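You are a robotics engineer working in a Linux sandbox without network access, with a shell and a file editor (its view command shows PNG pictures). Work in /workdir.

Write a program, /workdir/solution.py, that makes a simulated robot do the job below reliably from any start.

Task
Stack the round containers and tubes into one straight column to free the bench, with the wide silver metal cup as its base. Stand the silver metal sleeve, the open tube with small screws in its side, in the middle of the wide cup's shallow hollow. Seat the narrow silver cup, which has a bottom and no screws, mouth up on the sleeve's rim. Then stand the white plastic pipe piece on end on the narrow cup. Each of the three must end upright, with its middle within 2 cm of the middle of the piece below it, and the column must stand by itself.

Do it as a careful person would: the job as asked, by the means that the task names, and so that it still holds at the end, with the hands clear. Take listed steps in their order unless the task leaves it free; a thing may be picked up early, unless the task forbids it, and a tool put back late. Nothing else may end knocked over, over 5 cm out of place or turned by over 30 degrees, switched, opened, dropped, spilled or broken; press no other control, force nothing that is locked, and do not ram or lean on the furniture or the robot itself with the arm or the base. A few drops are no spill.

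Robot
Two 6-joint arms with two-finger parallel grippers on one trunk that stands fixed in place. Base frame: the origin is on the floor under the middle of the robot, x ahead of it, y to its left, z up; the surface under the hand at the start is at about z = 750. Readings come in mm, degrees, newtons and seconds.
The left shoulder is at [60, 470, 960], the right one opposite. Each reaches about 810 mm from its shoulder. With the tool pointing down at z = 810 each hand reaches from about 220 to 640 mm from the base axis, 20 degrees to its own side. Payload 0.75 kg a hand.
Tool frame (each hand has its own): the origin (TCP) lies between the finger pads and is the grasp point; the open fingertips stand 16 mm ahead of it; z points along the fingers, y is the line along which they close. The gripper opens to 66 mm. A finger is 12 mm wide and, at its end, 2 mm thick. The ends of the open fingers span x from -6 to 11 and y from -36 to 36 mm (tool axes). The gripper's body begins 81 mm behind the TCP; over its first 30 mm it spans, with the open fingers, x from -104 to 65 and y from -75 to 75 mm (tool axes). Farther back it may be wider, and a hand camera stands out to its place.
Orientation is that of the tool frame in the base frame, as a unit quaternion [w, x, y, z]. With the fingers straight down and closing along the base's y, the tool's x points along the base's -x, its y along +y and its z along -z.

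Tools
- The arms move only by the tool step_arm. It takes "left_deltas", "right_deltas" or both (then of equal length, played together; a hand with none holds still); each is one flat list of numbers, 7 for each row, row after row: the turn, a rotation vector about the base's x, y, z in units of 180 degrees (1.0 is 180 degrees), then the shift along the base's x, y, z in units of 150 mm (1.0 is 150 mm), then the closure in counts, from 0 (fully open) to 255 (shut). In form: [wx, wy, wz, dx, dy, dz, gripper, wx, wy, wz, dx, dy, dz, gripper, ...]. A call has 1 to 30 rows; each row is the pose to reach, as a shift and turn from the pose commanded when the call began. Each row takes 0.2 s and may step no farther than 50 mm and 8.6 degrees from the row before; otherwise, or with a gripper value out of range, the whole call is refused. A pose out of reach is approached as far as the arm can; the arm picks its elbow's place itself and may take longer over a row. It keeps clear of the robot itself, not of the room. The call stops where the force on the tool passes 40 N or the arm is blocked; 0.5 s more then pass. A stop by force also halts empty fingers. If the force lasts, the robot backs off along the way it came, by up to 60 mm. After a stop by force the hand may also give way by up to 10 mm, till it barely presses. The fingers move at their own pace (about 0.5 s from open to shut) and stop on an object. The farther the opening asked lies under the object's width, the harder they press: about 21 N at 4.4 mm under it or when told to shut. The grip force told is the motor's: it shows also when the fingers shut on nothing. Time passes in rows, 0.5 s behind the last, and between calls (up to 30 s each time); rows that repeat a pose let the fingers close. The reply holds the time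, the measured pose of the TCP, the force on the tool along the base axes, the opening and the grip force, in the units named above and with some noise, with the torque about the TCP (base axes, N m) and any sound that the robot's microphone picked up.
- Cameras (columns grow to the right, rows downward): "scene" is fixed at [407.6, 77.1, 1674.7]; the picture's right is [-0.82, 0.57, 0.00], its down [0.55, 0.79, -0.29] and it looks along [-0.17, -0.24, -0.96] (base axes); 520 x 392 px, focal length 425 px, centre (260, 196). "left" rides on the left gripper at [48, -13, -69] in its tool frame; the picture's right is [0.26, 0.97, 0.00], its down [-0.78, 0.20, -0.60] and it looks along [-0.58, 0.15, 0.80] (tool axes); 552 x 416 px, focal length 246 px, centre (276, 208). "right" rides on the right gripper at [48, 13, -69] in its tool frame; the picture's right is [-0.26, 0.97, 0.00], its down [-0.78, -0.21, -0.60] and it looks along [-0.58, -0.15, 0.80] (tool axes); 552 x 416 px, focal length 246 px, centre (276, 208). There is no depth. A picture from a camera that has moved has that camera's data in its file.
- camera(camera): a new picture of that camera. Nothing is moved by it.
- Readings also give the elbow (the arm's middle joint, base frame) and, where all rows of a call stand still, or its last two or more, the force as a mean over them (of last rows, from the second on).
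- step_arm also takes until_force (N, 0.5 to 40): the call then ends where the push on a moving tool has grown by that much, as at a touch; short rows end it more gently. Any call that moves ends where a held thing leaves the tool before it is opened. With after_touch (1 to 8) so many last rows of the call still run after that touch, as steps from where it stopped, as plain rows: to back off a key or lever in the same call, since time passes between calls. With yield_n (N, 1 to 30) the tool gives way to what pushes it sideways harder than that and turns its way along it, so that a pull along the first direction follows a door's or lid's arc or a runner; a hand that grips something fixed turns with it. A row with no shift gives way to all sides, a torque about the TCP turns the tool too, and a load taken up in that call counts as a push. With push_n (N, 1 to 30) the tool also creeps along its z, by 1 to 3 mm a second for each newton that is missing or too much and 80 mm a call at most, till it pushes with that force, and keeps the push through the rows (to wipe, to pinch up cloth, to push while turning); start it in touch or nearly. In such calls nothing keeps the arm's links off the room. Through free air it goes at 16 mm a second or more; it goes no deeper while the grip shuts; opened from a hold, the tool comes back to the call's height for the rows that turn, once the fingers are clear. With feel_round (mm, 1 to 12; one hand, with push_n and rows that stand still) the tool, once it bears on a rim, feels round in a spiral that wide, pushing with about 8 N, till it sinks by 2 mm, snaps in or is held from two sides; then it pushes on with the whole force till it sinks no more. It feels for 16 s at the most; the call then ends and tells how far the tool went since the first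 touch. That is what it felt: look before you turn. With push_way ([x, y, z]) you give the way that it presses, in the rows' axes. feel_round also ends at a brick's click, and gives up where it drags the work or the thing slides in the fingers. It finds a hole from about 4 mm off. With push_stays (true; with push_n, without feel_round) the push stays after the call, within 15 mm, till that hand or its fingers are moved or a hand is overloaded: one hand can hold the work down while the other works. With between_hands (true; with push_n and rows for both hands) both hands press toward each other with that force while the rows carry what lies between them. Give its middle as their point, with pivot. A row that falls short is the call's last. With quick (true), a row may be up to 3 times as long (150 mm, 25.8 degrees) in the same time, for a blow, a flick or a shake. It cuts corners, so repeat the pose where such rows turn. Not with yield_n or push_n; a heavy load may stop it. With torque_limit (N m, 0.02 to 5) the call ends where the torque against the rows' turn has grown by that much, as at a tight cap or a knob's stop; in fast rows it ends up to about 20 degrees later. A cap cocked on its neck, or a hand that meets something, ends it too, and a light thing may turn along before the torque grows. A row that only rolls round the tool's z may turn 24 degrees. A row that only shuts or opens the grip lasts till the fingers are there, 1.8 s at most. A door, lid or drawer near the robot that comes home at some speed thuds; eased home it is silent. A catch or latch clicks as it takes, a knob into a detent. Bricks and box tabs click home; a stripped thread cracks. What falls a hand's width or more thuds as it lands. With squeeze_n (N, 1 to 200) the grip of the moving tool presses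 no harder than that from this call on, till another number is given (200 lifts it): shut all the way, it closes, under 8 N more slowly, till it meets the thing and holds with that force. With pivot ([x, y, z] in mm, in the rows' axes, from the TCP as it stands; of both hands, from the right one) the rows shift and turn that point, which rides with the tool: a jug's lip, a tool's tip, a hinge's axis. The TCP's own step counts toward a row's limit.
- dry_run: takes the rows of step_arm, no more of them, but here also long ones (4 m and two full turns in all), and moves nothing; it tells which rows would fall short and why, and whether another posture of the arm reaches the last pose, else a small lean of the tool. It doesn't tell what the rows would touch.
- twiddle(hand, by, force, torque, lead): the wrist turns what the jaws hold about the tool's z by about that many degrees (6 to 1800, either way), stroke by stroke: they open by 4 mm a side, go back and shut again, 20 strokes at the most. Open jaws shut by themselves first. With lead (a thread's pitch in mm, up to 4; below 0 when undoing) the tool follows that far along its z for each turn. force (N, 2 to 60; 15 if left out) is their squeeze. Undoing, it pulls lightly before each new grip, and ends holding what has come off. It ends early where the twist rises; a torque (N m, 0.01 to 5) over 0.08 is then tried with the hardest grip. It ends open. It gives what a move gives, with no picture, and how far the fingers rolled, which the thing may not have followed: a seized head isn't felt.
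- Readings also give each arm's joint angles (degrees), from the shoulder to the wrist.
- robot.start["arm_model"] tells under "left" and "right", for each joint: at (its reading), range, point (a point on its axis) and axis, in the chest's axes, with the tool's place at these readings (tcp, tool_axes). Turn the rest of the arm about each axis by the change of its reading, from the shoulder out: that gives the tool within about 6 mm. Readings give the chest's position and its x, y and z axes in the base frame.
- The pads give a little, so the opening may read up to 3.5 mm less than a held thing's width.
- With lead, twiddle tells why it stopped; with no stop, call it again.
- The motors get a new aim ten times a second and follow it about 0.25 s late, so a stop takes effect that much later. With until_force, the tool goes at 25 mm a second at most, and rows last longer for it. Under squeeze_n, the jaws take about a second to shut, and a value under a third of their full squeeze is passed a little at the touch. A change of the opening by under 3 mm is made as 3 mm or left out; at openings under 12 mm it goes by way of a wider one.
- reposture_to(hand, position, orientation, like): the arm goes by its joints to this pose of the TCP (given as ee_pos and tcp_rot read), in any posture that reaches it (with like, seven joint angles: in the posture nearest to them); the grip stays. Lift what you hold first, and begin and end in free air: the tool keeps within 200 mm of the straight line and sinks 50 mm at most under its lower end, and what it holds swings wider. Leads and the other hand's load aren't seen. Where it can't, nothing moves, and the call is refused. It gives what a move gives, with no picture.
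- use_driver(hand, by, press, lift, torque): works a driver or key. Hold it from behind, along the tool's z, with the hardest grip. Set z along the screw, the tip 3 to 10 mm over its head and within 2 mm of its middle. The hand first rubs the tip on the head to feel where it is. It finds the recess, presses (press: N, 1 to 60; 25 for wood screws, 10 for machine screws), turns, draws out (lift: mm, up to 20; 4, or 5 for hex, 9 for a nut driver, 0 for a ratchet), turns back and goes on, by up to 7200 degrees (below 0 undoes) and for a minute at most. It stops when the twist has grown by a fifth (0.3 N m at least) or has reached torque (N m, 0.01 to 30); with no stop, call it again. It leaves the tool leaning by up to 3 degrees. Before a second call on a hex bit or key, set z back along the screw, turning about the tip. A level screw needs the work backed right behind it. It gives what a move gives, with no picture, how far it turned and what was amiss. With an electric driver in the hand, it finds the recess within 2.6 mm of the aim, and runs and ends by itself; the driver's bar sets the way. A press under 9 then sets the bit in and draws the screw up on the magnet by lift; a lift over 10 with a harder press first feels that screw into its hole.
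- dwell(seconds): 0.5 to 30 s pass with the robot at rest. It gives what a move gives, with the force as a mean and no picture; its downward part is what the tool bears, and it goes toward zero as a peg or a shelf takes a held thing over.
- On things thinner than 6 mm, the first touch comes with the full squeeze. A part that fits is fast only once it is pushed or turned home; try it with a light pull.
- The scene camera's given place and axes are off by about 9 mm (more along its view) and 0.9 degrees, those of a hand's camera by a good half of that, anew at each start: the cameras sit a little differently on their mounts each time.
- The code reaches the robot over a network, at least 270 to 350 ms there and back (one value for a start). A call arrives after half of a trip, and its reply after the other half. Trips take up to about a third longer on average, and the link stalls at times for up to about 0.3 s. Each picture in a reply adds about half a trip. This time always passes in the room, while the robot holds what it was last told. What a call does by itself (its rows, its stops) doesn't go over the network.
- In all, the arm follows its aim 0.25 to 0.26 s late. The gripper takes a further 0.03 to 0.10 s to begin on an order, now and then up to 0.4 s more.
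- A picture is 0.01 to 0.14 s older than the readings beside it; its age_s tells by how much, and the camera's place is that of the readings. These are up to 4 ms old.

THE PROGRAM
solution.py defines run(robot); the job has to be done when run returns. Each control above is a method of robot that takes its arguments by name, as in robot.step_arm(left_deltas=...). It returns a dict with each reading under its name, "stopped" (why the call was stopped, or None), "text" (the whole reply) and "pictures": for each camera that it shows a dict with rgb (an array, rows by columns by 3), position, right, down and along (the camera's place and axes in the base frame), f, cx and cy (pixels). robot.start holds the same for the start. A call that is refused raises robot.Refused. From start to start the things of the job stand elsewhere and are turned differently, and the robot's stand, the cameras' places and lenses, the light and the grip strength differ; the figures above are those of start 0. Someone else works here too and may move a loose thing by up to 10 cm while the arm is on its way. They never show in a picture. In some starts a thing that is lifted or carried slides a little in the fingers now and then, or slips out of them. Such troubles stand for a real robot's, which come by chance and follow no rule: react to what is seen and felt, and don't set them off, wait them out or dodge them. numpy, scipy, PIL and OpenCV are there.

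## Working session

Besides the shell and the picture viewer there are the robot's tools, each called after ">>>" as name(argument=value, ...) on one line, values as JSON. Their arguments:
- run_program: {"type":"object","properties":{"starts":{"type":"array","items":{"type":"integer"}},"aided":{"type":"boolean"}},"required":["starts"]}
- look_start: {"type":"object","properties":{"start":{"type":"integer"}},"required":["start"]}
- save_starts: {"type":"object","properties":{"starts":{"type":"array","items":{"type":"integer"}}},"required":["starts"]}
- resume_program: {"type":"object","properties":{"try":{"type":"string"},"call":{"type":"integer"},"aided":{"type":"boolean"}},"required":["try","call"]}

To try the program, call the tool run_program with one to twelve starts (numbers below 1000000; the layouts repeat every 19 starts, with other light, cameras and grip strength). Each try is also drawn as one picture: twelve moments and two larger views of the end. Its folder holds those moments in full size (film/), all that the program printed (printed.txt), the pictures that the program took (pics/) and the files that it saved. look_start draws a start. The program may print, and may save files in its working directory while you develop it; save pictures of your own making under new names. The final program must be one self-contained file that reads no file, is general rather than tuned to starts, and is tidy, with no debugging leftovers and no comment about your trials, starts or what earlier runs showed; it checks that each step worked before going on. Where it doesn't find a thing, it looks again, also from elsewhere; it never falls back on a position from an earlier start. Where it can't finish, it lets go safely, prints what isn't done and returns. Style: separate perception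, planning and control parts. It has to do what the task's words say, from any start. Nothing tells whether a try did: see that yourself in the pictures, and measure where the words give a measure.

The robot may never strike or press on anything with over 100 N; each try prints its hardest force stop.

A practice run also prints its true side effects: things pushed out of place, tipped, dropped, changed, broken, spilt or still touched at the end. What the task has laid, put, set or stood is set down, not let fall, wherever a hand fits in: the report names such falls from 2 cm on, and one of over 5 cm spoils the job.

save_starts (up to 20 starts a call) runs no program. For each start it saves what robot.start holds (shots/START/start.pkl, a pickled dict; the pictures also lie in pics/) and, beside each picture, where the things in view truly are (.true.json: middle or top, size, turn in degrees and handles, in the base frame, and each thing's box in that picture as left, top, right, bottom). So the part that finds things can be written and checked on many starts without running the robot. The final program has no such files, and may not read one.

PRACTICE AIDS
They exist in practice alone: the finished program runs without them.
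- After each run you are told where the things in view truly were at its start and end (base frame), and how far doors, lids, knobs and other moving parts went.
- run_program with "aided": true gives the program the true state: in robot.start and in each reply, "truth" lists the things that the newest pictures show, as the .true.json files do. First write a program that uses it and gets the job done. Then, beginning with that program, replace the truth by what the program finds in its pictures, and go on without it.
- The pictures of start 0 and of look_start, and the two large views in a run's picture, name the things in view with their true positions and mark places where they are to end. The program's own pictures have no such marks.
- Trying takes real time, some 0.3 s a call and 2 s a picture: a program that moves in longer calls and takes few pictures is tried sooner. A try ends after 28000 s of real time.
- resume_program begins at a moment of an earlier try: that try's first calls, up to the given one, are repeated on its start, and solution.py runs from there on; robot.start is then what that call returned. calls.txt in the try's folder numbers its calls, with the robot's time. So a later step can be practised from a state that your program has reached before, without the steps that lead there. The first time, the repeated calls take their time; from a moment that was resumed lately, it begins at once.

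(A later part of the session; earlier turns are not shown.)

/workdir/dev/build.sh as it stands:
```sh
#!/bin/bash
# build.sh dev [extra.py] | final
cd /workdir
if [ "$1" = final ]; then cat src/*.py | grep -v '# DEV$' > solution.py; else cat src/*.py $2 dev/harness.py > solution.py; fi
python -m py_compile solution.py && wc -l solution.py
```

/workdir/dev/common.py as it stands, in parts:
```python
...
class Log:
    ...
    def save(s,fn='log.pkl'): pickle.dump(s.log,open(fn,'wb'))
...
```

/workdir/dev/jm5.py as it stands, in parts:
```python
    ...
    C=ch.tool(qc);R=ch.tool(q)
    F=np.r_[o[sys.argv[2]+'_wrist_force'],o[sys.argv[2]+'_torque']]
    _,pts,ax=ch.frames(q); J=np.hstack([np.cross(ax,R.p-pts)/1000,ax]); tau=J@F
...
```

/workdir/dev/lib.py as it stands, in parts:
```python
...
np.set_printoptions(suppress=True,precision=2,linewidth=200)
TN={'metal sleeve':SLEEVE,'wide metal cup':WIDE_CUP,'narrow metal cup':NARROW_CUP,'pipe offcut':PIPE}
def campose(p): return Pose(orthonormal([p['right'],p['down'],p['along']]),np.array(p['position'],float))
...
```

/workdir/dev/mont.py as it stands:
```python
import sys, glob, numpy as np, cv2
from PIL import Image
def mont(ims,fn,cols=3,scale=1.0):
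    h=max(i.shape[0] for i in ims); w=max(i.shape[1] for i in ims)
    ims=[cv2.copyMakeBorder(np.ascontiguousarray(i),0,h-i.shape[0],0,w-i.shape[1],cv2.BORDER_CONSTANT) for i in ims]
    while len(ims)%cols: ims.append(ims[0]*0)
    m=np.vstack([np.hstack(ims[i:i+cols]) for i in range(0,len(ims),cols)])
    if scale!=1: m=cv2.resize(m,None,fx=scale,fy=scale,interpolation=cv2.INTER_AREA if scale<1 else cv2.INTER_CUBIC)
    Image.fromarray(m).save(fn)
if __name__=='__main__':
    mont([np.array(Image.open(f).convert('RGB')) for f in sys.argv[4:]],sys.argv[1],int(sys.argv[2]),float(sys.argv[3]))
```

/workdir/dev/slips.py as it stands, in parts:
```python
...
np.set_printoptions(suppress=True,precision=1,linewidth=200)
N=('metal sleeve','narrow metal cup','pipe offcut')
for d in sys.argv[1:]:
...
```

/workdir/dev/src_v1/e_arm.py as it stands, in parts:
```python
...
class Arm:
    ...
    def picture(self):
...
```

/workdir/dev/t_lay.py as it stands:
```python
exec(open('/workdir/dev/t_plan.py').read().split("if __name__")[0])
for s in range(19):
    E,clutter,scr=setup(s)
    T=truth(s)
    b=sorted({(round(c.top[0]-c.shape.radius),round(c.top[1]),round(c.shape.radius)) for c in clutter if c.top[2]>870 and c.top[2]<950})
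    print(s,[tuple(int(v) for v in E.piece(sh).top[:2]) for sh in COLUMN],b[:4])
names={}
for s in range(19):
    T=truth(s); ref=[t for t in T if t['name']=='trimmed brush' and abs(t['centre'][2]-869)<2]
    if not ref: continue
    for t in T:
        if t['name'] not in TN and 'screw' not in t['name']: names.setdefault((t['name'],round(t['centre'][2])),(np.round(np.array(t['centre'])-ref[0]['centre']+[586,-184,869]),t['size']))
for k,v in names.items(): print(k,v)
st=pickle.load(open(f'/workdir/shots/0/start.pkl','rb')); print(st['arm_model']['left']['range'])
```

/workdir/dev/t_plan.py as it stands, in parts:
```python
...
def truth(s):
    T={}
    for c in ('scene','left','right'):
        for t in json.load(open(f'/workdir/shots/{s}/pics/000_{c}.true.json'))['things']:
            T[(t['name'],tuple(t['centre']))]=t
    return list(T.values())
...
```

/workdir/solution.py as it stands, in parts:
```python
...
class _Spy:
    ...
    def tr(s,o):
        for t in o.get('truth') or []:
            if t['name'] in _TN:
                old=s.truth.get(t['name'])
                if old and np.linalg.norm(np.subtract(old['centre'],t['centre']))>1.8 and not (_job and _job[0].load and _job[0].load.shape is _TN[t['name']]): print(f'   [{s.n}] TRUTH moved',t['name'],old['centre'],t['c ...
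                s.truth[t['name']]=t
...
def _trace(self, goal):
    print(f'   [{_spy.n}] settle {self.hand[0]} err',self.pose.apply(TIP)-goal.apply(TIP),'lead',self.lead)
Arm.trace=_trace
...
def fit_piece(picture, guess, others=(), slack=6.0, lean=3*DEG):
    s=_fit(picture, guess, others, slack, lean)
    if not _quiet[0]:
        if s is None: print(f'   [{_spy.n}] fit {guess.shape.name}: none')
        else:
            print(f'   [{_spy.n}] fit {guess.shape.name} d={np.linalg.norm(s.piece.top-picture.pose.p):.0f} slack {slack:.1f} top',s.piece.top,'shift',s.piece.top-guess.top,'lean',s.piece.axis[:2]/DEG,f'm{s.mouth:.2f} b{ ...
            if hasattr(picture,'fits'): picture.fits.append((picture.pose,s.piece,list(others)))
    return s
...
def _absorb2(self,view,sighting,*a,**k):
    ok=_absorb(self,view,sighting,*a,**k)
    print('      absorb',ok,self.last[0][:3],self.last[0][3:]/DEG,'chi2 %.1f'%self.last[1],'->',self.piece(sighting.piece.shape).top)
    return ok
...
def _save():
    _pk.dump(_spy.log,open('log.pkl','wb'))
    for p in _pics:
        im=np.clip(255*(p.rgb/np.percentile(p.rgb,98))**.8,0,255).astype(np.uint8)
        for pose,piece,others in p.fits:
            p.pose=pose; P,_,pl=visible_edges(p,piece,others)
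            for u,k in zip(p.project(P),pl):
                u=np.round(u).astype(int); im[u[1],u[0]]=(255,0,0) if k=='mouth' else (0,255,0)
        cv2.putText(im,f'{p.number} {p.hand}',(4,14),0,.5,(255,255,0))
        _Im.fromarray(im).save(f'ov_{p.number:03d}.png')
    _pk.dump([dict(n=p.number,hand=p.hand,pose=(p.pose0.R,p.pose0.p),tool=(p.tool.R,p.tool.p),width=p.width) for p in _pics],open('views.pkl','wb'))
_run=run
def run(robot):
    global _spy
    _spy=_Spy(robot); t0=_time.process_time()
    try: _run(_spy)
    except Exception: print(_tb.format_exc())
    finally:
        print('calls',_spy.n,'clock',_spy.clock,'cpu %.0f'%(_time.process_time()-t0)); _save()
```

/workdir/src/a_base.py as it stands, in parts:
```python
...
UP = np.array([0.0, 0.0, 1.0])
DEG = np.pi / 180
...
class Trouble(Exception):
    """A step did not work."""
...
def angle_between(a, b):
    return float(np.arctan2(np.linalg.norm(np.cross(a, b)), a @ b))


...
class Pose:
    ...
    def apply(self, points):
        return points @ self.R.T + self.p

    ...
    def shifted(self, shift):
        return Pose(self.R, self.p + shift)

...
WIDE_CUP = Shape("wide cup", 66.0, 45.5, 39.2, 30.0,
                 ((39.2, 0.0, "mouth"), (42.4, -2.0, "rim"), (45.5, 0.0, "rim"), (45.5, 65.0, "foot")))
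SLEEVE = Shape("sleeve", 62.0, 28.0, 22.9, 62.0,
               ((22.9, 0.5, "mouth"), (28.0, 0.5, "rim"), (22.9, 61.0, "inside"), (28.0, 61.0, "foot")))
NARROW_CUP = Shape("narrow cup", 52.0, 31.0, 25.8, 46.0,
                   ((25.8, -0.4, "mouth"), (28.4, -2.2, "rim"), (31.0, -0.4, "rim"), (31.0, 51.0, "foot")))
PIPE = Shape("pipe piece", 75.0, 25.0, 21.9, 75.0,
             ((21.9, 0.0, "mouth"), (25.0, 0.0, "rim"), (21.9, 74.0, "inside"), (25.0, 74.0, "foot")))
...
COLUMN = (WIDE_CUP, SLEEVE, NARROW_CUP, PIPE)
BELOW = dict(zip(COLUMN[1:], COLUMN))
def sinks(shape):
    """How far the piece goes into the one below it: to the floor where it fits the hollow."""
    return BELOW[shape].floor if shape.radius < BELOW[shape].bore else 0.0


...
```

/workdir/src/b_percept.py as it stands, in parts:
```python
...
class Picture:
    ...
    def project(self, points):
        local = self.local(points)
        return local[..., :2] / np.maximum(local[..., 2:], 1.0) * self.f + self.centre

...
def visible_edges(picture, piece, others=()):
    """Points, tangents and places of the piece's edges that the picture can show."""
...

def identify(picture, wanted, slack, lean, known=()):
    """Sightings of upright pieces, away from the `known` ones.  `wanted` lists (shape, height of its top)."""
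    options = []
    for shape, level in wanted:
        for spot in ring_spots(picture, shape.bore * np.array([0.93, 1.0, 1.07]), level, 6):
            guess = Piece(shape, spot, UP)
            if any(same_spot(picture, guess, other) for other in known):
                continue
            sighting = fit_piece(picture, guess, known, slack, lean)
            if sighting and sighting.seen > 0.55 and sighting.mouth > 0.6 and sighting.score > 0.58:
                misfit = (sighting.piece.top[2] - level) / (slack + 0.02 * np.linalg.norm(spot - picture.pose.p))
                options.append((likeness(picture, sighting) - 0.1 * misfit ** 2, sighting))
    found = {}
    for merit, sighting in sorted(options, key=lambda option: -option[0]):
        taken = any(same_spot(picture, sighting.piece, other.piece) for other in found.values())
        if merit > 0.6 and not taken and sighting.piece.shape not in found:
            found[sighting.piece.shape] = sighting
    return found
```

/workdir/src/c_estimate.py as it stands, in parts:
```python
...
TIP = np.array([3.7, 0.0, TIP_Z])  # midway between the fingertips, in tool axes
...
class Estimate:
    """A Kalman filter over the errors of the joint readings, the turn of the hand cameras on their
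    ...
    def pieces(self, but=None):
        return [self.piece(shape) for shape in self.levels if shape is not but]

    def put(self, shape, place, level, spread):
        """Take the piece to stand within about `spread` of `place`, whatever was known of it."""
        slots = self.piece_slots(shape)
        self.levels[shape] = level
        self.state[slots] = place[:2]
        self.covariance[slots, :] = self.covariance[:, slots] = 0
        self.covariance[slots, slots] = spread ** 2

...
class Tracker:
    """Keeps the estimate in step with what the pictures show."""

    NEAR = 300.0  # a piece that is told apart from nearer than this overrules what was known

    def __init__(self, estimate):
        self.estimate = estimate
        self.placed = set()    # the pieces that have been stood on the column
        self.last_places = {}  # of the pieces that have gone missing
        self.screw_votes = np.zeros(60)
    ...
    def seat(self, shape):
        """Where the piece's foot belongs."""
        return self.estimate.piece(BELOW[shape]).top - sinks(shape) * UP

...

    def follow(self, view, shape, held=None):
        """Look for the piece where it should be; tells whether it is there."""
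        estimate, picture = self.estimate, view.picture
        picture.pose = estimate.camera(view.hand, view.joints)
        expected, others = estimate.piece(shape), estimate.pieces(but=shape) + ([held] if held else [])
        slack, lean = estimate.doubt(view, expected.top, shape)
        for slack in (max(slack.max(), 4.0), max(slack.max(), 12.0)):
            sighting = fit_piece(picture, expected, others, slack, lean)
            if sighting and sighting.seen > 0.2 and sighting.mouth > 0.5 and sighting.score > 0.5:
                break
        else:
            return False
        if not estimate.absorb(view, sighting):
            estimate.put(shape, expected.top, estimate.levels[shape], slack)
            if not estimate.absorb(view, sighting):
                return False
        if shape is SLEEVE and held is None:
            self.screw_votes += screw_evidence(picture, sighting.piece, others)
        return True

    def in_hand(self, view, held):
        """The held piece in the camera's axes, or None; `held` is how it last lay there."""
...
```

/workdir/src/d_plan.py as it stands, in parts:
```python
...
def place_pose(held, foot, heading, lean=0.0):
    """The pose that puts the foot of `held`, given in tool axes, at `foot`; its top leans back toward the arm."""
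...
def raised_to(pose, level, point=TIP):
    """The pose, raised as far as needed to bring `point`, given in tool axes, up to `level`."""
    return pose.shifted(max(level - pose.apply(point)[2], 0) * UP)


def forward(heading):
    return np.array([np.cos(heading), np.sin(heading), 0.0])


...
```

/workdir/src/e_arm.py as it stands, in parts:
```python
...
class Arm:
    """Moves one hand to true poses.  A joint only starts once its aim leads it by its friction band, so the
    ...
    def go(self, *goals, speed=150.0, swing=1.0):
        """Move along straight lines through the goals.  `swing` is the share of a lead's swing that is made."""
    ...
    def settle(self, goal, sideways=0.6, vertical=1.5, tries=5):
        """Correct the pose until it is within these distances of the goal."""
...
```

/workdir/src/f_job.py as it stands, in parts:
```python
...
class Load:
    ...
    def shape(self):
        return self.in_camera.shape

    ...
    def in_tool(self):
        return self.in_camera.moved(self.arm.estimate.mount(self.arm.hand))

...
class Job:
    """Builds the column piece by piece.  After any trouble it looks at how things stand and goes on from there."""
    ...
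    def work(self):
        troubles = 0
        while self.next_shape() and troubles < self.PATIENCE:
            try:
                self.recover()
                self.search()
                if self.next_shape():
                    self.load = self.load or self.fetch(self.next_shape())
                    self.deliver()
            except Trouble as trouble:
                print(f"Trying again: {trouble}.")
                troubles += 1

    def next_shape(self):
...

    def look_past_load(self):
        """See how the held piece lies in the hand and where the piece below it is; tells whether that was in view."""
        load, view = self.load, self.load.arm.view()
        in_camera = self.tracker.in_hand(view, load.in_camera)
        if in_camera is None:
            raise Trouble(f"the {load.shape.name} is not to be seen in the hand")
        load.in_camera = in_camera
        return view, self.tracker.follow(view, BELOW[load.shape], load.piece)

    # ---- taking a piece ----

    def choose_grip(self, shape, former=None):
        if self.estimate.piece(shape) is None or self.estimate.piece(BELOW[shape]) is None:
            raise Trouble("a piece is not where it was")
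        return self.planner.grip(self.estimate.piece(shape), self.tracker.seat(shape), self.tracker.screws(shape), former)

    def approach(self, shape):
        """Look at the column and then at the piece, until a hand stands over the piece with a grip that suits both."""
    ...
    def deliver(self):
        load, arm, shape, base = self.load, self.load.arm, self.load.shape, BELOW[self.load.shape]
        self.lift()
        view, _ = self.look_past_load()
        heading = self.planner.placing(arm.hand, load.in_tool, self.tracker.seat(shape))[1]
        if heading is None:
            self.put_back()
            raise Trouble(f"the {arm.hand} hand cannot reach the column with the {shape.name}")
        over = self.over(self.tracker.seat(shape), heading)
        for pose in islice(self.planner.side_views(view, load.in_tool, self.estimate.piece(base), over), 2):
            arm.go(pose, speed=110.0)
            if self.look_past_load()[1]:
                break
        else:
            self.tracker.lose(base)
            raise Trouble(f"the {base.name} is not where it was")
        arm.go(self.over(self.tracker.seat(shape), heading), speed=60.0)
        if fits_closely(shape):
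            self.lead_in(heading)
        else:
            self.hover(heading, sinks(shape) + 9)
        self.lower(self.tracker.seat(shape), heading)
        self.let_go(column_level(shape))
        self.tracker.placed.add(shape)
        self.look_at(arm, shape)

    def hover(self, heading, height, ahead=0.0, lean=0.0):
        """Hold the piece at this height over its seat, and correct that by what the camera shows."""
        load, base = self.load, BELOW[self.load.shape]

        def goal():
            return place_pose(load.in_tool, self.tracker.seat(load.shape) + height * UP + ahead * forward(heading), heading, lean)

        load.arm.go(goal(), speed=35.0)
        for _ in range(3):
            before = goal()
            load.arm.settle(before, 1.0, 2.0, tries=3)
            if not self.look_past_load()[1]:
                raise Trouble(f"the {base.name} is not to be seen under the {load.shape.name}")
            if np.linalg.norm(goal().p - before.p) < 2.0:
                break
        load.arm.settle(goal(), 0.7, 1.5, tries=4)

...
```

```bash
cd /workdir && export OMP_NUM_THREADS=1 OPENBLAS_NUM_THREADS=1 && sed -i "s/t\['size'\]))$/t.get('size')))/" dev/t_lay.py && python dev/t_lay.py | tail -n +20; P=runs/016_start16/pics; Q=runs/016_start4/pics; python dev/mont.py dev/m.png 3 0.9 $P/145_left.png $P/148_left.png $P/164_right.png $P/165_scene.png $Q/044_right.png $Q/047_right.png
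```

```text
('rough brush', 911) (array([ 596., -369.,  911.]), [84.0, 84.0, 46.0])
('rough brush', 865) (array([ 594., -370.,  865.]), [84.0, 84.0, 46.0])
('trimmed brush', 869) (array([ 586., -184.,  869.]), [84.0, 84.0, 34.0])
('trimmed brush', 835) (array([ 585., -185.,  835.]), [84.0, 84.0, 34.0])
('rough brush', 819) (array([ 592., -371.,  819.]), [84.0, 84.0, 46.0])
('trimmed brush', 801) (array([ 586., -187.,  801.]), [84.0, 84.0, 34.0])
('rough brush', 773) (array([ 589., -372.,  773.]), [84.0, 84.0, 46.0])
('trimmed brush', 767) (array([ 585., -188.,  767.]), [84.0, 84.0, 34.0])
('dark fibre wad', 1001) (array([ 785., -455., 1001.]), None)
('rough brush', 1013) (array([ 768., -542., 1013.]), [84.0, 84.0, 46.0])
('fibre wad', 779) (array([ 663., -519.,  779.]), None)
('packing strip', 758) (array([ 699., -121.,  758.]), [38.0, 127.0, 16.0])
('small spanner', 752) (array([650., 268., 752.]), [26.0, 108.0, 5.0])
('cardboard sheet', 752) (array([520., 423., 752.]), [458.0, 167.0, 5.0])
('foam box lid', 851) (array([764.,  87., 851.]), [200.0, 317.0, 26.0])
[[-175.0, 175.0], [-104.0, 70.0], [0.0, 0.0], [2.0, 178.0], [-175.0, 175.0], [-105.0, 126.0], [-175.0, 175.0]]Traceback (most recent call last):
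  File "/workdir/dev/mont.py", line 11, in <module>
    mont([np.array(Image.open(f).convert('RGB')) for f in sys.argv[4:]],sys.argv[1],int(sys.argv[2]),float(sys.argv[3]))
                   ~~~~~~~~~~^^^
    fp = builtins.open(filename, "rb")
FileNotFoundError: [Errno 2] No such file or directory: 'runs/016_start4/pics/044_right.png'
```

View /workdir/dev/m.png

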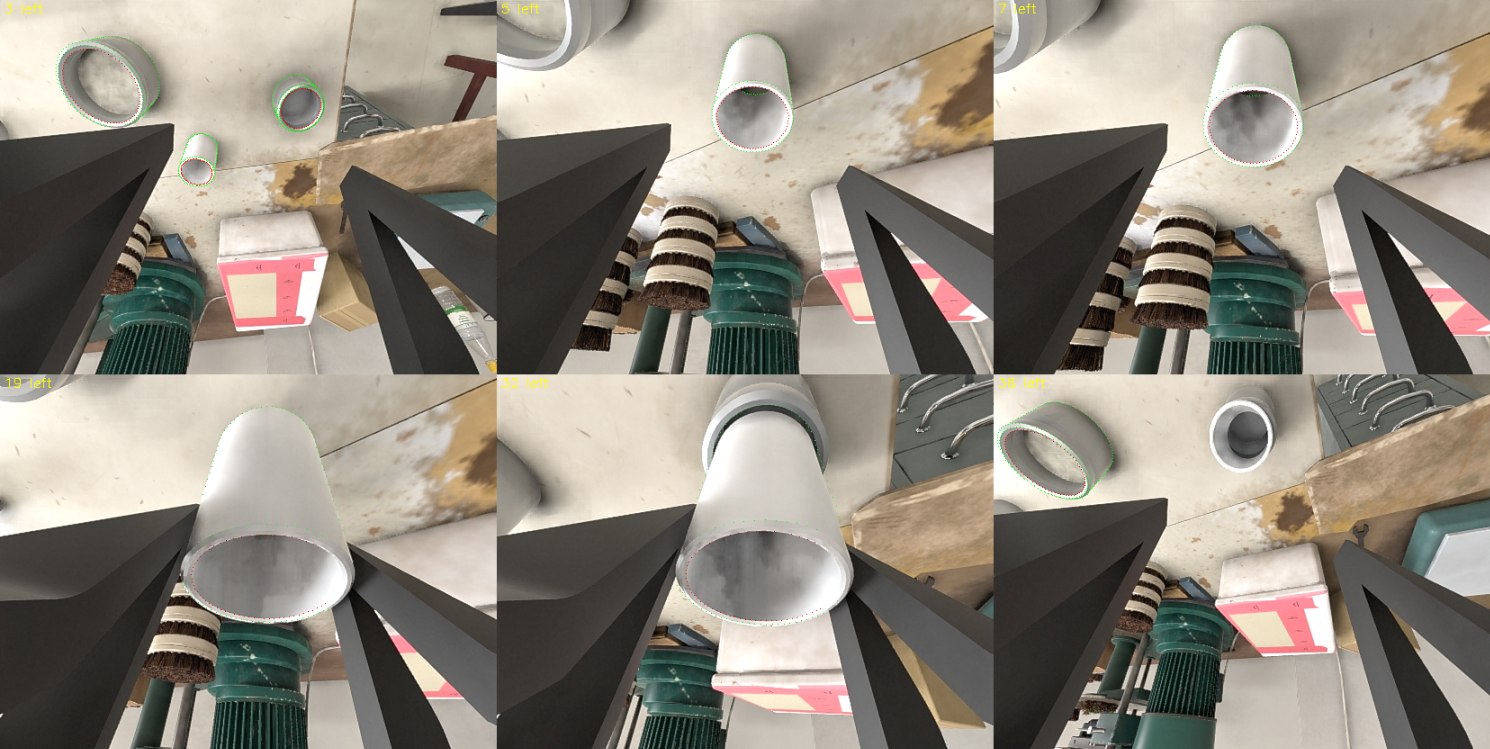

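```bash
cd /workdir && P=runs/016_start16/pics; Q=runs/016_start4/pics; python dev/mont.py dev/m.png 3 0.9 $P/145_left.png $P/148_left.png $P/164_right.png $P/165_scene.png $(ls $Q/*right.png | sed -n '13p;15p')
```

```text
(no output)
```

View /workdir/dev/m.png

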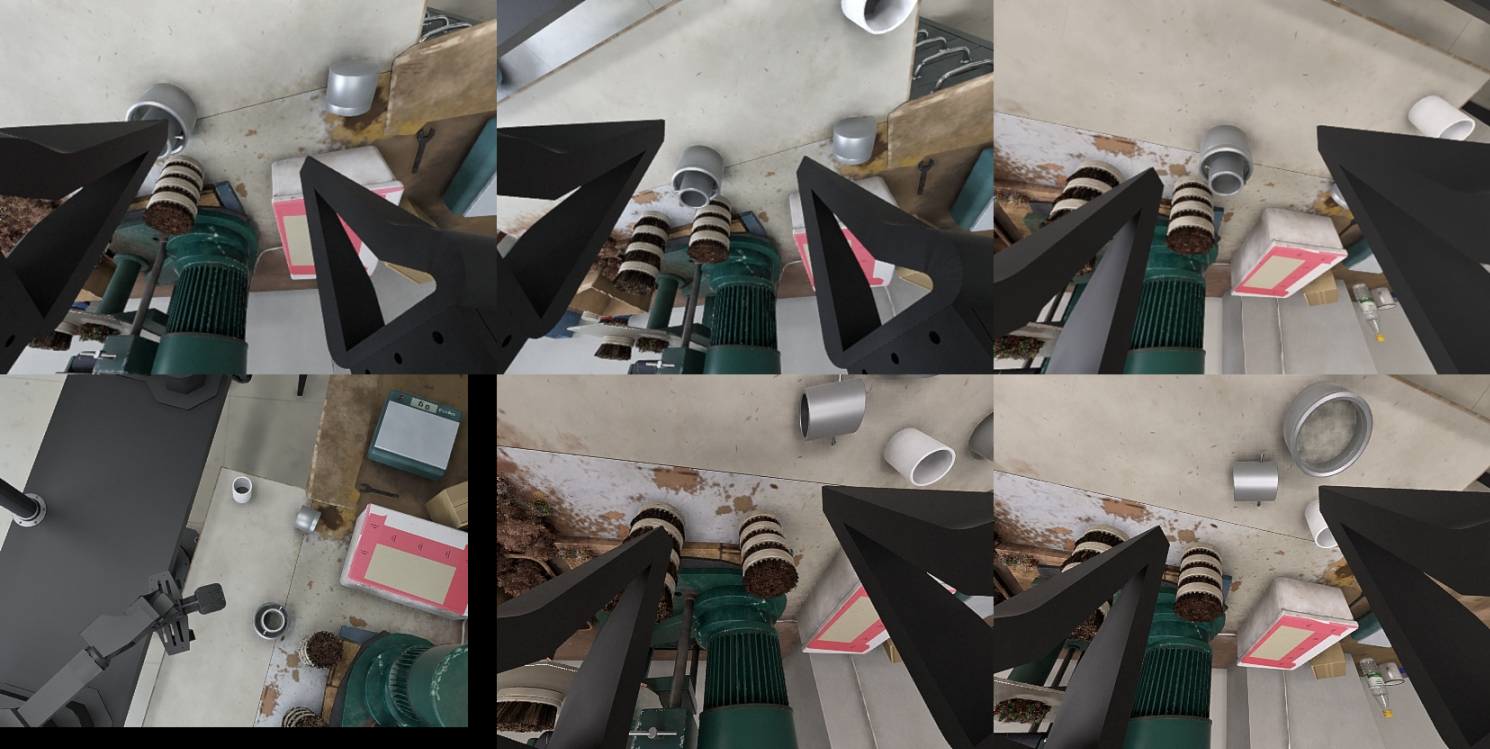

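```bash
cd /workdir && rm -rf runs/016_start0/pics runs/016_*/log.pkl && cat > dev/harness.py <<'E'


# ---------------------------------------------------------------- development harness
import pickle as _pk, traceback as _tb, time as _time
from PIL import Image as _Im
np.set_printoptions(suppress=True, precision=2, linewidth=200)
_TN={'metal sleeve':SLEEVE,'wide metal cup':WIDE_CUP,'narrow metal cup':NARROW_CUP,'pipe offcut':PIPE}
class _Spy:
    def __init__(s, r): s.r=r; s.start=r.start; s.Refused=r.Refused; s.log=[]; s.n=0; s.truth={}; s.clock=0; s.now=[]; s.tr(r.start)
    def tr(s,o):
        if o.get('truth'): s.now=o['truth']
        for t in o.get('truth') or []:
            if t['name'] in _TN:
                old=s.truth.get(t['name']); load=_job and _job[0].load
                if old and np.linalg.norm(np.subtract(old['centre'],t['centre']))>4 and not (load and load.shape is _TN[t['name']]):
                    print(f'   [{s.n}] TRUTH moved',t['name'],old['centre'],t['centre'],'tilt',t['tilt'])
                s.truth[t['name']]=t
    def __getattr__(s, n):
        def f(**k):
            if s.n>900: raise RuntimeError('too many calls')
            o=getattr(s.r,n)(**k); s.n+=1; s.log.append((n,k,{a:b for a,b in o.items() if a not in('pictures','truth')})); s.tr(o); s.clock=o.get('clock',s.clock)
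            if o.get('stopped'): print(f'   [{s.n}] STOPPED',o['stopped'])
            for l in o['text'].split('\n'):
                if 'sound' in l or 'thud' in l or 'hear' in l: print('   TEXT',l)
            return o
        return f
_job=[]
_init=Job.__init__
def _init2(self,r):
    _job.append(self); _init(self,r)
Job.__init__=_init2
_print=print
def print(*a):
    l=' '.join(str(x) for x in a); _log.write(l+'\n'); _log.flush()
    if not l.startswith((' ','left','right','width')) or 'TRUTH' in l: _print(l.strip()[:1800 if 'Traceback' in l else 130])
_log=open('log.txt','w')
_spy=None; _pics=[]; _views=[]
def _trace(self, goal):
    print(f'   [{_spy.n}] settle {self.hand[0]} err',self.pose.apply(TIP)-goal.apply(TIP),'lead',self.lead)
Arm.trace=_trace
_note=Arm.note
def _note2(self, reply):
    _note(self, reply); self.force=np.array(reply[self.hand+'_wrist_force'])
Arm.note=_note2
def _flush():
    while _pics:
        p=_pics.pop(); keep=p.pose
        im=np.clip(255*(p.rgb/np.percentile(p.rgb,98))**.8,0,255).astype(np.uint8)
        for pose,piece,others in p.fits:
            p.pose=pose; P,_,pl=visible_edges(p,piece,others)
            for u,k in zip(p.project(P),pl):
                u=np.round(u).astype(int); im[u[1],u[0]]=(255,0,0) if k=='mouth' else (0,255,0)
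        p.pose=keep
        cv2.putText(im,f'{p.number} {p.hand}',(4,14),0,.5,(255,255,0))
        _Im.fromarray(im).save(f'ov_{p.number:03d}.jpg',quality=93,subsampling=0)
_picture=Arm.view
def _picture2(self):
    _flush()
    v=_picture(self); p=v.picture; p.number=_spy.n; p.fits=[]; _pics.append(p); p.hand=self.hand; E=self.estimate; load=_job[0].load
    _views.append(dict(n=p.number,hand=p.hand,pose=(p.pose.R,p.pose.p),tool=(self.pose.R,self.pose.p),width=self.width,bench=E.bench,truth=_spy.now,
        known=[(k.shape.name,k.top,k.axis) for k in E.pieces()],held=load and (load.shape.name,load.piece.top,load.piece.axis)))
    return v
Arm.view=_picture2
_fit=fit_piece
_quiet=[0]
def fit_piece(picture, guess, others=(), slack=6.0, lean=3*DEG):
    s=_fit(picture, guess, others, slack, lean)
    if not _quiet[0]:
        if s is None: print(f'   [{_spy.n}] fit {guess.shape.name}: none')
        else:
            print(f'   [{_spy.n}] fit {guess.shape.name} d={np.linalg.norm(s.piece.top-picture.pose.p):.0f} slack {slack:.1f} top',s.piece.top,'shift',s.piece.top-guess.top,'axis',s.piece.axis/DEG,f'm{s.mouth:.2f} b{s.body:.2f} seen{s.seen:.2f}')
            if hasattr(picture,'fits'): picture.fits.append((picture.pose,s.piece,list(others)))
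    return s
def _wrap(name):
    g=globals().get(name)
    def w(picture,*a,**k):
        _quiet[0]+=1
        try: f=g(picture,*a,**k)
        finally: _quiet[0]-=1
        for s in (f.values() if isinstance(f,dict) else f):
            t=[t for n,t in _spy.truth.items() if _TN[n] is s.piece.shape]
            print(f'   [{_spy.n}] {name}',s.piece.shape.name,f'd={np.linalg.norm(s.piece.top-picture.pose.p):.0f}',s.piece.top,s.piece.axis,f'm{s.mouth:.2f} b{s.body:.2f} seen{s.seen:.2f}',('off',s.piece.middle-t[0]['centre']) if t else '')
            if hasattr(picture,'fits'): picture.fits.append((picture.pose,s.piece,[]))
        return f
    if g: globals()[name]=w
_wrap('identify'); _wrap('find_fallen')
_absorb=Estimate.absorb
def _absorb2(self,view,sighting,*a,**k):
    ok=_absorb(self,view,sighting,*a,**k)
    print('      absorb',sighting.piece.shape.name,ok,self.last[0][:3],self.last[0][3:]/DEG,'chi2 %.1f'%self.last[1],'->',self.piece(sighting.piece.shape).top)
    return ok
Estimate.absorb=_absorb2
_run=run
def run(robot):
    global _spy
    _spy=_Spy(robot); t0=_time.process_time()
    try: _run(_spy)
    except Exception: print(_tb.format_exc())
    finally:
        print('calls',_spy.n,'clock',_spy.clock,'cpu %.0f'%(_time.process_time()-t0)); _flush()
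        _pk.dump(_spy.log,open('log.pkl','wb')); _pk.dump(_views,open('views.pkl','wb'))
E
cat > dev/ed.py <<'E'
import os; os.chdir('/workdir')
def sub(fn,a,b):
    fn='src/'+[f for f in sorted(os.listdir('src')) if f.startswith(fn)][0]
    s=open(fn).read(); assert s.count(a)==1,(fn,a,s.count(a)); open(fn,'w').write(s.replace(a,b))
def cut(fn,a,b,new):
    """replace from the start of a up to (not including) b"""
    fn='src/'+[f for f in sorted(os.listdir('src')) if f.startswith(fn)][0]
    s=open(fn).read(); assert s.count(a)==1,(fn,a,s.count(a)); i=s.index(a); j=s.index(b,i+1) if b else len(s); open(fn,'w').write(s[:i]+new+s[j:])
E
python - <<'E'
exec(open('/workdir/dev/ed.py').read())
sub('c','''    def follow(self, view, shape, held=None):''','''    def in_view(self, view, shape, held):
        """Whether enough of the piece's mouth should show past the held piece."""
        places = visible_edges(view.picture, self.estimate.piece(shape), self.estimate.pieces(but=shape) + [held])[2]
        return (places == "mouth").sum() > 18

    def follow(self, view, shape, held=None):''')
cut('f','    def look_past_load(self):','    # ---- taking','''    def look_at_load(self):
        """See how the held piece lies in the hand."""
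        load, view = self.load, self.load.arm.view()
        in_camera = self.tracker.in_hand(view, load.in_camera)
        if in_camera is None:
            raise Trouble(f"the {load.shape.name} is not to be seen in the hand")
        load.in_camera = in_camera
        return view

''')
sub('f','view, _ = self.look_past_load()','view = self.look_at_load()')
sub('f','            if self.look_past_load()[1]:\n','            if self.tracker.follow(self.look_at_load(), base, load.piece):\n')
sub('f','''            if not self.look_past_load()[1]:
                raise Trouble(f"the {base.name} is not to be seen under the {load.shape.name}")
''','''            view = self.look_at_load()
            shown = [part for part in COLUMN[:COLUMN.index(load.shape)] if self.tracker.in_view(view, part, load.piece)]
            if shown and not self.tracker.follow(view, shown[-1], load.piece):
                raise Trouble(f"the {shown[-1].name} is not to be seen under the {load.shape.name}")
''')
sub('f','load, base = self.load, BELOW[self.load.shape]\n\n        def goal','load = self.load\n\n        def goal')
sub('f','''                print(f"Trying again: {trouble}.")
                troubles += 1''','''                print(f"Trying again: {trouble}.")
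                troubles += 1
                if "nowhere" in str(trouble): return  # DEV''')
E
cat > dev/x_entry.py <<'E'

def _lead(self, heading):
    load=self.load; arm=load.arm; depth=sinks(PIPE); fw=forward(heading); sd=np.cross(UP,fw)
    def tr():
        p=_spy.truth['pipe offcut'];c=_spy.truth['narrow metal cup']
        return np.array(p['centre'])-c['centre'],np.array(c['centre']),c['tilt']
    for lean,(ex,ey) in [(l,e) for e in ((0,0),(0,2),(0,-2),(2.5,0),(-2.5,0),(0,3.5),(0,-3.5)) for l in (0,12)][:10]+[(12,(0,3.5)),(12,(0,-3.5))]:
        if lean==0 and (ex or ey): lean=17
        L=lean*DEG; rs=25*np.sin(L)
        try: self.hover(heading, depth+5+rs, 4.0*(lean>0), L)
        except Trouble as t: print('X hover',t); arm.go(arm.pose.shifted(15*UP)); continue
        mouth=self.tracker.seat(PIPE)+depth*UP; off=ex*fw+ey*sd; c0=tr()[1]
        path=((0.6*rs,3.0,1.0),(-0.2*rs,-1.0,1.0),(-rs,-1.5,0.9),(-rs-8,-1.0,0.0)) if lean else ((-4,0,0),(-10,0,0))
        out=[]; ok=True
        if ex or ey: arm.settle(place_pose(load.in_tool,mouth+off+(5+rs)*UP+4*fw,heading,L),0.7,1.5,3)
        for height,ahead,share in path:
            arm.go(place_pose(load.in_tool,mouth+off+height*UP+ahead*fw,heading,share*L),speed=15.0)
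            f=load.piece.foot-mouth; out.append('%.0f,%.0f,%.0f'%(f@fw-ahead-ex,f@sd-ey,f[2]-height))
            if f[2]>height+4: ok=False; break
        a0=load.in_tool.axis
        try: self.look_at_load()
        except Trouble as t: print('X',t)
        d,c,tilt=tr()
        print('X',lean,(ex,ey),'IN' if ok else 'no',' '.join(out),'dz',d[2]-63.5,'cup %.0f,%.0f'%((c-c0)@fw,(c-c0)@sd),tilt,'piv %.0f'%(angle_between(a0,load.in_tool.axis)/DEG))
        if ok:
            s=self.estimate.piece(SLEEVE).top; arm.go(place_pose(load.in_tool,np.r_[s[:2],mouth[2]-12],heading),speed=15.)
            self.estimate.put(NARROW_CUP,load.piece.foot,150.,2)
        else: self.estimate.put(NARROW_CUP,mouth,150.,3)
        arm.go(raised_to(arm.pose,mouth[2]+12,load.in_tool.foot),speed=25.)
    _lead0(self,heading)
_lead0=Job.lead_in; Job.lead_in=_lead
E
dev/build.sh dev dev/x_entry.py
```

```text
1585 solution.py
```

>>> run_program(starts=[0,1,2,9], aided=true)

```text
start 0: the program ran to its end; ended at 424 s after 246 calls; force stops 0; side effects: offcut is still touched; picture: runs/017_start0/film.png
truly, at the start (base frame, mm): metal sleeve middle [354.0, -311.0, 781.0], turned -118.0 degrees; wide metal cup middle [314.0, -79.0, 783.0], turned -104.0 degrees; narrow metal cup middle [372.0, 149.0, 776.0], turned -161.0 degrees; pipe offcut middle [434.0, -2.0, 787.0], turned -21.0 degrees; rough brush middle [596.0, -369.0, 911.0], turned 60.0 degrees; rough brush middle [594.0, -370.0, 865.0], turned 10.0 degrees; rear set screw middle [385.0, -328.0, 790.0], turned to 0.0 degrees (shut 0.0, open 360.0); trimmed brush middle [586.0, -184.0, 869.0], turned 21.0 degrees; trimmed brush middle [585.0, -185.0, 835.0], turned -16.0 degrees; rough brush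 middle [592.0, -371.0, 819.0], turned -40.0 degrees; trimmed brush middle [586.0, -187.0, 801.0], turned -53.0 degrees; rough brush middle [589.0, -372.0, 773.0], turned -90.0 degrees; trimmed brush middle [585.0, -188.0, 767.0], turned -90.0 degrees; dark fibre wad middle [785.0, -455.0, 1001.0]; rough brush middle [768.0, -542.0, 1013.0], turned -70.0 degrees; fibre wad middle [663.0, -519.0, 779.0]
truly, at the end (base frame, mm): metal sleeve middle [312.0, -81.0, 817.0], turned -87.0 degrees; wide metal cup middle [314.0, -79.0, 783.0], turned -104.0 degrees; narrow metal cup middle [313.0, -78.0, 874.0], turned -175.0 degrees; pipe offcut middle [250.0, 395.0, 1022.0], turned 25.0 degrees; rough brush middle [596.0, -369.0, 911.0], turned 60.0 degrees; rough brush middle [594.0, -370.0, 865.0], turned 10.0 degrees; front set screw middle [277.0, -83.0, 826.0], turned to 0.0 degrees (shut 0.0, open 360.0); rough brush middle [592.0, -371.0, 819.0], turned -40.0 degrees; trimmed brush middle [586.0, -184.0, 869.0], turned 21.0 degrees; rough brush middle [589.0, -372.0, 773.0], turned -90.0 degrees
truly, parts that move: rear set screw turns from 0 (shut) to 360 (open) degrees: 0 at the start, 0 to 0 on the way, 0 at the end; front set screw turns from 0 (shut) to 360 (open) degrees: 0 at the start, 0 to 0 on the way, 0 at the end
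Trying again: the left arm was stopped: stopped in row 6 (left hand): the held thing left the tool; the commanded pose is now the 
X 0 (0, 0) IN 0,-0,0 -1,-0,-1 dz -10.5 cup -1,-1 0 piv 0
X 12 (0, 0) IN -0,-1,-1 0,0,2 1,-1,1 -1,1,0 dz -12.5 cup -2,0 0 piv 0
[161] TRUTH moved narrow metal cup [311.0, -75.0, 874.0] [316.0, -81.0, 876.0] tilt 4
X 17 (0, 2) no 0,1,-0 0,-1,3 1,-0,2 3,0,10 dz -6.5 cup 4,3 4 piv 12
X hover the pipe piece is not to be seen in the hand
[190] TRUTH moved narrow metal cup [311.0, -76.0, 874.0] [313.0, -83.0, 874.0] tilt 0
X 17 (0, -2) IN -1,-0,-1 1,1,1 -1,0,3 -0,-2,-2 dz -18.5 cup 3,-3 0 piv 1
X 12 (0, -2) IN -0,-1,-2 0,0,1 0,-0,1 -0,-2,-1 dz -13.5 cup -3,-2 0 piv 0
X 17 (2.5, 0) IN 1,0,0 1,0,1 0,-1,2 -0,-0,-2 dz -17.5 cup 0,0 0 piv 0
X 12 (2.5, 0) IN 1,1,-1 0,-1,0 -1,-0,0 -1,0,-0 dz -13.5 cup -1,1 0 piv 0
Trying again: the left hand cannot reach that far.
Trying again: the left hand cannot reach that far.
Trying again: the left hand cannot reach that far.
Trying again: the left hand cannot reach that far.
Trying again: the left hand cannot reach that far.
Trying again: the left hand cannot reach that far.
Trying again: the left hand cannot reach that far.
Trying again: the left hand cannot reach that far.
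Trying again: the left hand cannot reach that far.
Trying again: the left hand cannot reach that far.
Trying again: the left hand cannot reach that far.
Trying again: the left hand cannot reach that far.
Trying again: the left hand cannot reach that far.
Trying again: the left hand cannot reach that far.
Trying again: the left hand cannot reach that far.
Trying again: the left hand cannot reach that far.
Trying again: the left hand cannot reach that far.
Trying again: the left hand cannot reach that far.
Trying again: the left hand cannot reach that far.
While clearing the hands: the left hand cannot reach that far.
The sleeve stands 3 mm from the middle of the wide cup.
The narrow cup stands 1 mm from the middle of the sleeve.
Not done: the pipe piece does not stand in the middle of the narrow cup.
calls 246 clock 423.7 cpu 33

start 1: the program ran to its end; ended at 619 s after 332 calls; force stops 0; side effects: none; picture: runs/017_start1/film.png
truly, at the start (base frame, mm): metal sleeve middle [392.0, -281.0, 781.0], turned -166.0 degrees; wide metal cup middle [401.0, -62.0, 783.0], turned 145.0 degrees; narrow metal cup middle [464.0, 145.0, 776.0], turned -173.0 degrees; pipe offcut middle [329.0, 115.0, 787.0], turned 43.0 degrees; front set screw middle [383.0, -247.0, 790.0], turned to 0.0 degrees (shut 0.0, open 360.0); rough brush middle [596.0, -319.0, 911.0], turned 60.0 degrees; trimmed brush middle [586.0, -134.0, 869.0], turned 21.0 degrees; rough brush middle [594.0, -320.0, 865.0], turned 10.0 degrees; trimmed brush middle [585.0, -135.0, 835.0], turned -16.0 degrees; rough brush middle [592.0, -321.0, 819.0], turned -40.0 degrees; trimmed brush middle [586.0, -137.0, 801.0], turned -53.0 degrees; trimmed brush middle [585.0, -138.0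, 767.0], turned -90.0 degrees; rough brush middle [589.0, -322.0, 773.0], turned -90.0 degrees
truly, at the end (base frame, mm): metal sleeve middle [399.0, -60.0, 817.0], turned 173.0 degrees; wide metal cup middle [401.0, -62.0, 783.0], turned 145.0 degrees; narrow metal cup middle [398.0, -60.0, 874.0], turned -172.0 degrees; pipe offcut middle [398.0, -60.0, 891.0], turned 20.0 degrees; rough brush middle [596.0, -319.0, 911.0], turned 60.0 degrees; rough brush middle [594.0, -320.0, 865.0], turned 10.0 degrees; rear set screw middle [395.0, -95.0, 826.0], turned to 0.0 degrees (shut 0.0, open 360.0); cardboard sheet middle [520.0, 473.0, 752.0], turned -90.0 degrees; rough brush middle [592.0, -321.0, 819.0], turned -40.0 degrees; rough brush middle [589.0, -322.0, 773.0], turned -90.0 degrees; fibre wad middle [543.0, -563.0, 754.0]
truly, parts that move: front set screw turns from 0 (shut) to 360 (open) degrees: 0 at the start, 0 to 0 on the way, 0 at the end; rear set screw turns from 0 (shut) to 360 (open) degrees: 0 at the start, 0 to 0 on the way, 0 at the end; clamp screw turns from 0 (shut) to 180 (open) degrees: 180 at the start, 180 to 180 on the way, 180 at the end
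Trying again: the right arm was stopped: stopped in row 6 (right hand): the held thing left the tool; the commanded pose is now th
X 0 (0, 0) no 2,1,4 3,2,9 dz -1.5 cup 2,1 2 piv 2
X 12 (0, 0) IN -1,1,-2 -0,1,-1 1,1,3 -0,-0,-1 dz -14.5 cup -1,-0 0 piv 0
X 17 (0, 2) IN -0,1,2 1,-0,2 3,0,3 -1,-1,-3 dz -19.5 cup -4,1 0 piv 0
X 12 (0, 2) IN -0,-2,-2 2,-1,1 -1,0,2 0,0,-0 dz -15.5 cup -1,2 0 piv 1
X 17 (0, -2) IN -1,3,-0 0,1,1 2,-1,3 -2,-2,-0 dz -15.5 cup -2,-2 0 piv 0
X 12 (0, -2) IN 0,0,-1 -1,0,-0 -1,-0,2 1,-1,-1 dz -14.5 cup -2,-3 0 piv 0
[226] TRUTH moved narrow metal cup [393.0, -62.0, 874.0] [398.0, -62.0, 874.0] tilt 0
X 17 (2.5, 0) IN 0,-0,0 -0,1,-2 0,-0,4 0,-0,-0 dz -15.5 cup 1,-2 0 piv 0
X 12 (2.5, 0) IN 1,0,0 -1,-0,1 -0,0,2 -0,-0,1 dz -12.5 cup 0,-1 0 piv 0
X 17 (-2.5, 0) IN 0,-1,2 2,1,2 1,1,2 -1,0,-2 dz -17.5 cup -6,-1 0 piv 0
[274] TRUTH moved narrow metal cup [396.0, -56.0, 874.0] [398.0, -60.0, 874.0] tilt 0
[284] TRUTH moved narrow metal cup [396.0, -59.0, 874.0] [395.0, -55.0, 874.0] tilt 0
X 12 (-2.5, 0) IN 2,1,4 1,-1,1 -0,0,1 -1,0,-0 dz -14.5 cup -6,2 0 piv 1
[287] TRUTH moved narrow metal cup [396.0, -55.0, 874.0] [397.0, -59.0, 874.0] tilt 0
X 12 (0, 3.5) no -0,0,1 3,-1,4 dz 1.5 cup -0,1 1 piv 0
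X 12 (0, -3.5) IN -1,-1,1 2,0,4 1,2,1 -1,0,-2 dz -22.5 cup 1,-3 0 piv 0
The sleeve stands 2 mm from the middle of the wide cup.
The narrow cup stands 2 mm from the middle of the sleeve.
The pipe piece stands 1 mm from the middle of the narrow cup.
calls 332 clock 618.6 cpu 33

start 2: the program ran to its end; ended at 544 s after 299 calls; force stops 0; side effects: none; picture: runs/017_start2/film.png
truly, at the start (base frame, mm): metal sleeve middle [331.0, -159.0, 781.0], turned -176.0 degrees; wide metal cup middle [471.0, 69.0, 783.0], turned 176.0 degrees; narrow metal cup middle [414.0, 185.0, 776.0], turned -89.0 degrees; pipe offcut middle [321.0, 46.0, 787.0], turned 24.0 degrees; front set screw middle [328.0, -124.0, 790.0], turned to 0.0 degrees (shut 0.0, open 360.0); trimmed brush middle [586.0, -134.0, 869.0], turned 21.0 degrees; trimmed brush middle [585.0, -135.0, 835.0], turned -16.0 degrees; trimmed brush middle [586.0, -137.0, 801.0], turned -53.0 degrees; rough brush middle [596.0, -319.0, 911.0], turned 60.0 degrees; rough brush middle [594.0, -320.0, 865.0], turned 10.0 degrees; trimmed brush middle [585.0, -138.0, 767.0], turned -90.0 degrees; rough brush middle [592.0, -321.0, 819.0], turned -40.0 degrees; rough brush middle [589.0, -322.0, 773.0], turned -90.0 degrees
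truly, at the end (base frame, mm): metal sleeve middle [469.0, 69.0, 817.0], turned 159.0 degrees; wide metal cup middle [471.0, 69.0, 783.0], turned 176.0 degrees; narrow metal cup middle [470.0, 69.0, 874.0], turned -89.0 degrees; pipe offcut middle [470.0, 68.0, 891.0], turned 30.0 degrees; rough brush middle [596.0, -319.0, 911.0], turned 60.0 degrees; cardboard sheet middle [520.0, 473.0, 752.0], turned -90.0 degrees; rough brush middle [594.0, -320.0, 865.0], turned 10.0 degrees; front set screw middle [481.0, 102.0, 826.0], turned to 0.0 degrees (shut 0.0, open 360.0); rough brush middle [592.0, -321.0, 819.0], turned -40.0 degrees
truly, parts that move: front set screw turns from 0 (shut) to 360 (open) degrees: 0 at the start, 0 to 0 on the way, 0 at the end; rear set screw turns from 0 (shut) to 360 (open) degrees: 0 at the start, 0 to 0 on the way, 0 at the end
X 0 (0, 0) IN 3,0,3 -1,0,-3 dz -12.5 cup 5,1 0 piv 11
[117] TRUTH moved narrow metal cup [473.0, 65.0, 874.0] [468.0, 72.0, 874.0] tilt 0
X the pipe piece is not to be seen in the hand
X 12 (0, 0) IN 0,-1,-1 0,0,-1 1,1,0 0,-1,2 dz -12.5 cup 1,-1 0 piv 0
X the pipe piece is not to be seen in the hand
X 17 (0, 2) IN 0,1,1 1,-2,1 1,-1,0 0,-0,-0 dz -15.5 cup 0,1 0 piv 0
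X 12 (0, 2) no -3,2,1 1,-1,4 dz 2.5 cup -1,1 0 piv 2
X 17 (0, -2) IN 0,-1,0 2,-0,3 -0,-1,0 -1,1,-1 dz -15.5 cup -1,-1 0 piv 0
[188] TRUTH moved narrow metal cup [468.0, 70.0, 874.0] [464.0, 69.0, 874.0] tilt 0
X 12 (0, -2) IN 2,-1,3 1,1,2 0,-2,-2 -2,1,-0 dz -12.5 cup -1,-1 0 piv 0
X 17 (2.5, 0) IN -2,-0,-4 -0,0,-1 1,0,1 1,0,2 dz -11.5 cup 2,-1 0 piv 0
X 12 (2.5, 0) no -1,0,1 -0,-0,-1 0,0,1 3,-0,11 dz -1.5 cup 2,-1 1 piv 0
X 17 (-2.5, 0) IN 1,-0,2 1,-0,-0 -1,-0,2 0,-0,-1 dz -14.5 cup -4,-1 0 piv 0
X 12 (-2.5, 0) IN -0,1,-0 0,-0,3 0,-0,-1 1,0,0 dz -11.5 cup -3,0 0 piv 0
X 12 (0, 3.5) IN -0,-1,0 -0,-2,2 0,0,-1 2,1,-1 dz -12.5 cup -1,4 0 piv 0
[277] TRUTH moved narrow metal cup [465.0, 70.0, 874.0] [464.0, 66.0, 874.0] tilt 0
X 12 (0, -3.5) IN -1,0,-1 1,-1,4 -2,1,-4 0,-2,-1 dz -12.5 cup -2,-6 0 piv 0
[279] TRUTH moved narrow metal cup [464.0, 66.0, 874.0] [471.0, 67.0, 874.0] tilt 0
The sleeve stands 2 mm from the middle of the wide cup.
The narrow cup stands 2 mm from the middle of the sleeve.
The pipe piece stands 1 mm from the middle of the narrow cup.
calls 299 clock 544.1 cpu 36

start 9: the program ran to its end; ended at 325 s after 180 calls; force stops 0; side effects: none; picture: runs/017_start9/film.png
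truly, at the start (base frame, mm): metal sleeve middle [431.0, -188.0, 781.0], turned 18.0 degrees; wide metal cup middle [497.0, -16.0, 783.0], turned 76.0 degrees; narrow metal cup middle [334.0, 160.0, 776.0], turned -108.0 degrees; pipe offcut middle [393.0, -48.0, 787.0], turned -2.0 degrees; rear set screw middle [420.0, -154.0, 790.0], turned to 0.0 degrees (shut 0.0, open 360.0); trimmed brush middle [636.0, -184.0, 869.0], turned 21.0 degrees; trimmed brush middle [635.0, -185.0, 835.0], turned -16.0 degrees; rough brush middle [646.0, -369.0, 911.0], turned 60.0 degrees; trimmed brush middle [636.0, -187.0, 801.0], turned -53.0 degrees; rough brush middle [644.0, -370.0, 865.0], turned 10.0 degrees
truly, at the end (base frame, mm): metal sleeve middle [497.0, -15.0, 817.0], turned -4.0 degrees; wide metal cup middle [497.0, -16.0, 783.0], turned 76.0 degrees; narrow metal cup middle [496.0, -19.0, 874.0], turned -147.0 degrees; pipe offcut middle [392.0, -50.0, 787.0], turned -3.0 degrees; rough brush middle [646.0, -369.0, 911.0], turned 60.0 degrees; rough brush middle [644.0, -370.0, 865.0], turned 10.0 degrees; cardboard sheet middle [570.0, 423.0, 752.0], turned -90.0 degrees
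truly, parts that move: rear set screw turns from 0 (shut) to 360 (open) degrees: 0 at the start, 0 to 0 on the way, 0 at the end; front set screw turns from 0 (shut) to 360 (open) degrees: 0 at the start, 0 to 0 on the way, 0 at the end; clamp screw turns from 0 (shut) to 180 (open) degrees: 180 at the start, 180 to 180 on the way, 180 at the end
X the pipe piece is not to be seen in the hand
X 0 (0, 0) no 2,2,3 3,1,9 dz -1.5 cup 0,0 0 piv 0
[105] TRUTH moved narrow metal cup [498.0, -15.0, 874.0] [496.0, -19.0, 874.0] tilt 0
X hover the pipe piece is not to be seen in the hand
X hover the pipe piece is not to be seen in the hand
X hover the pipe piece is not to be seen in the hand
X hover the pipe piece is not to be seen in the hand
X hover the pipe piece is not to be seen in the hand
X hover the pipe piece is not to be seen in the hand
X hover the pipe piece is not to be seen in the hand
X hover the pipe piece is not to be seen in the hand
X hover the pipe piece is not to be seen in the hand
X hover the pipe piece is not to be seen in the hand
X hover the pipe piece is not to be seen in the hand
Trying again: the pipe piece is not to be seen in the hand.
Trying again: the pipe piece is not to be seen in the hand.
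Trying again: the pipe piece is not to be seen in the hand.
Trying again: the pipe piece is not to be seen in the hand.
Trying again: the pipe piece is not to be seen in the hand.
Trying again: the pipe piece is not to be seen in the hand.
Trying again: the pipe piece is not to be seen in the hand.
Trying again: the pipe piece is not to be seen in the hand.
Trying again: the pipe piece is not to be seen in the hand.
Trying again: the pipe piece is not to be seen in the hand.
Trying again: the pipe piece is not to be seen in the hand.
Trying again: the pipe piece is not to be seen in the hand.
Trying again: the pipe piece is not to be seen in the hand.
Trying again: the pipe piece is not to be seen in the hand.
Trying again: the pipe piece is not to be seen in the hand.
Trying again: the pipe piece is not to be seen in the hand.
Trying again: the pipe piece is not to be seen in the hand.
Trying again: the pipe piece is not to be seen in the hand.
Trying again: the pipe piece is not to be seen in the hand.
Trying again: the pipe piece is not to be seen in the hand.
The sleeve stands 0 mm from the middle of the wide cup.
The narrow cup stands 2 mm from the middle of the sleeve.
Not done: the pipe piece does not stand in the middle of the narrow cup.
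calls 180 clock 324.4 cpu 56
```

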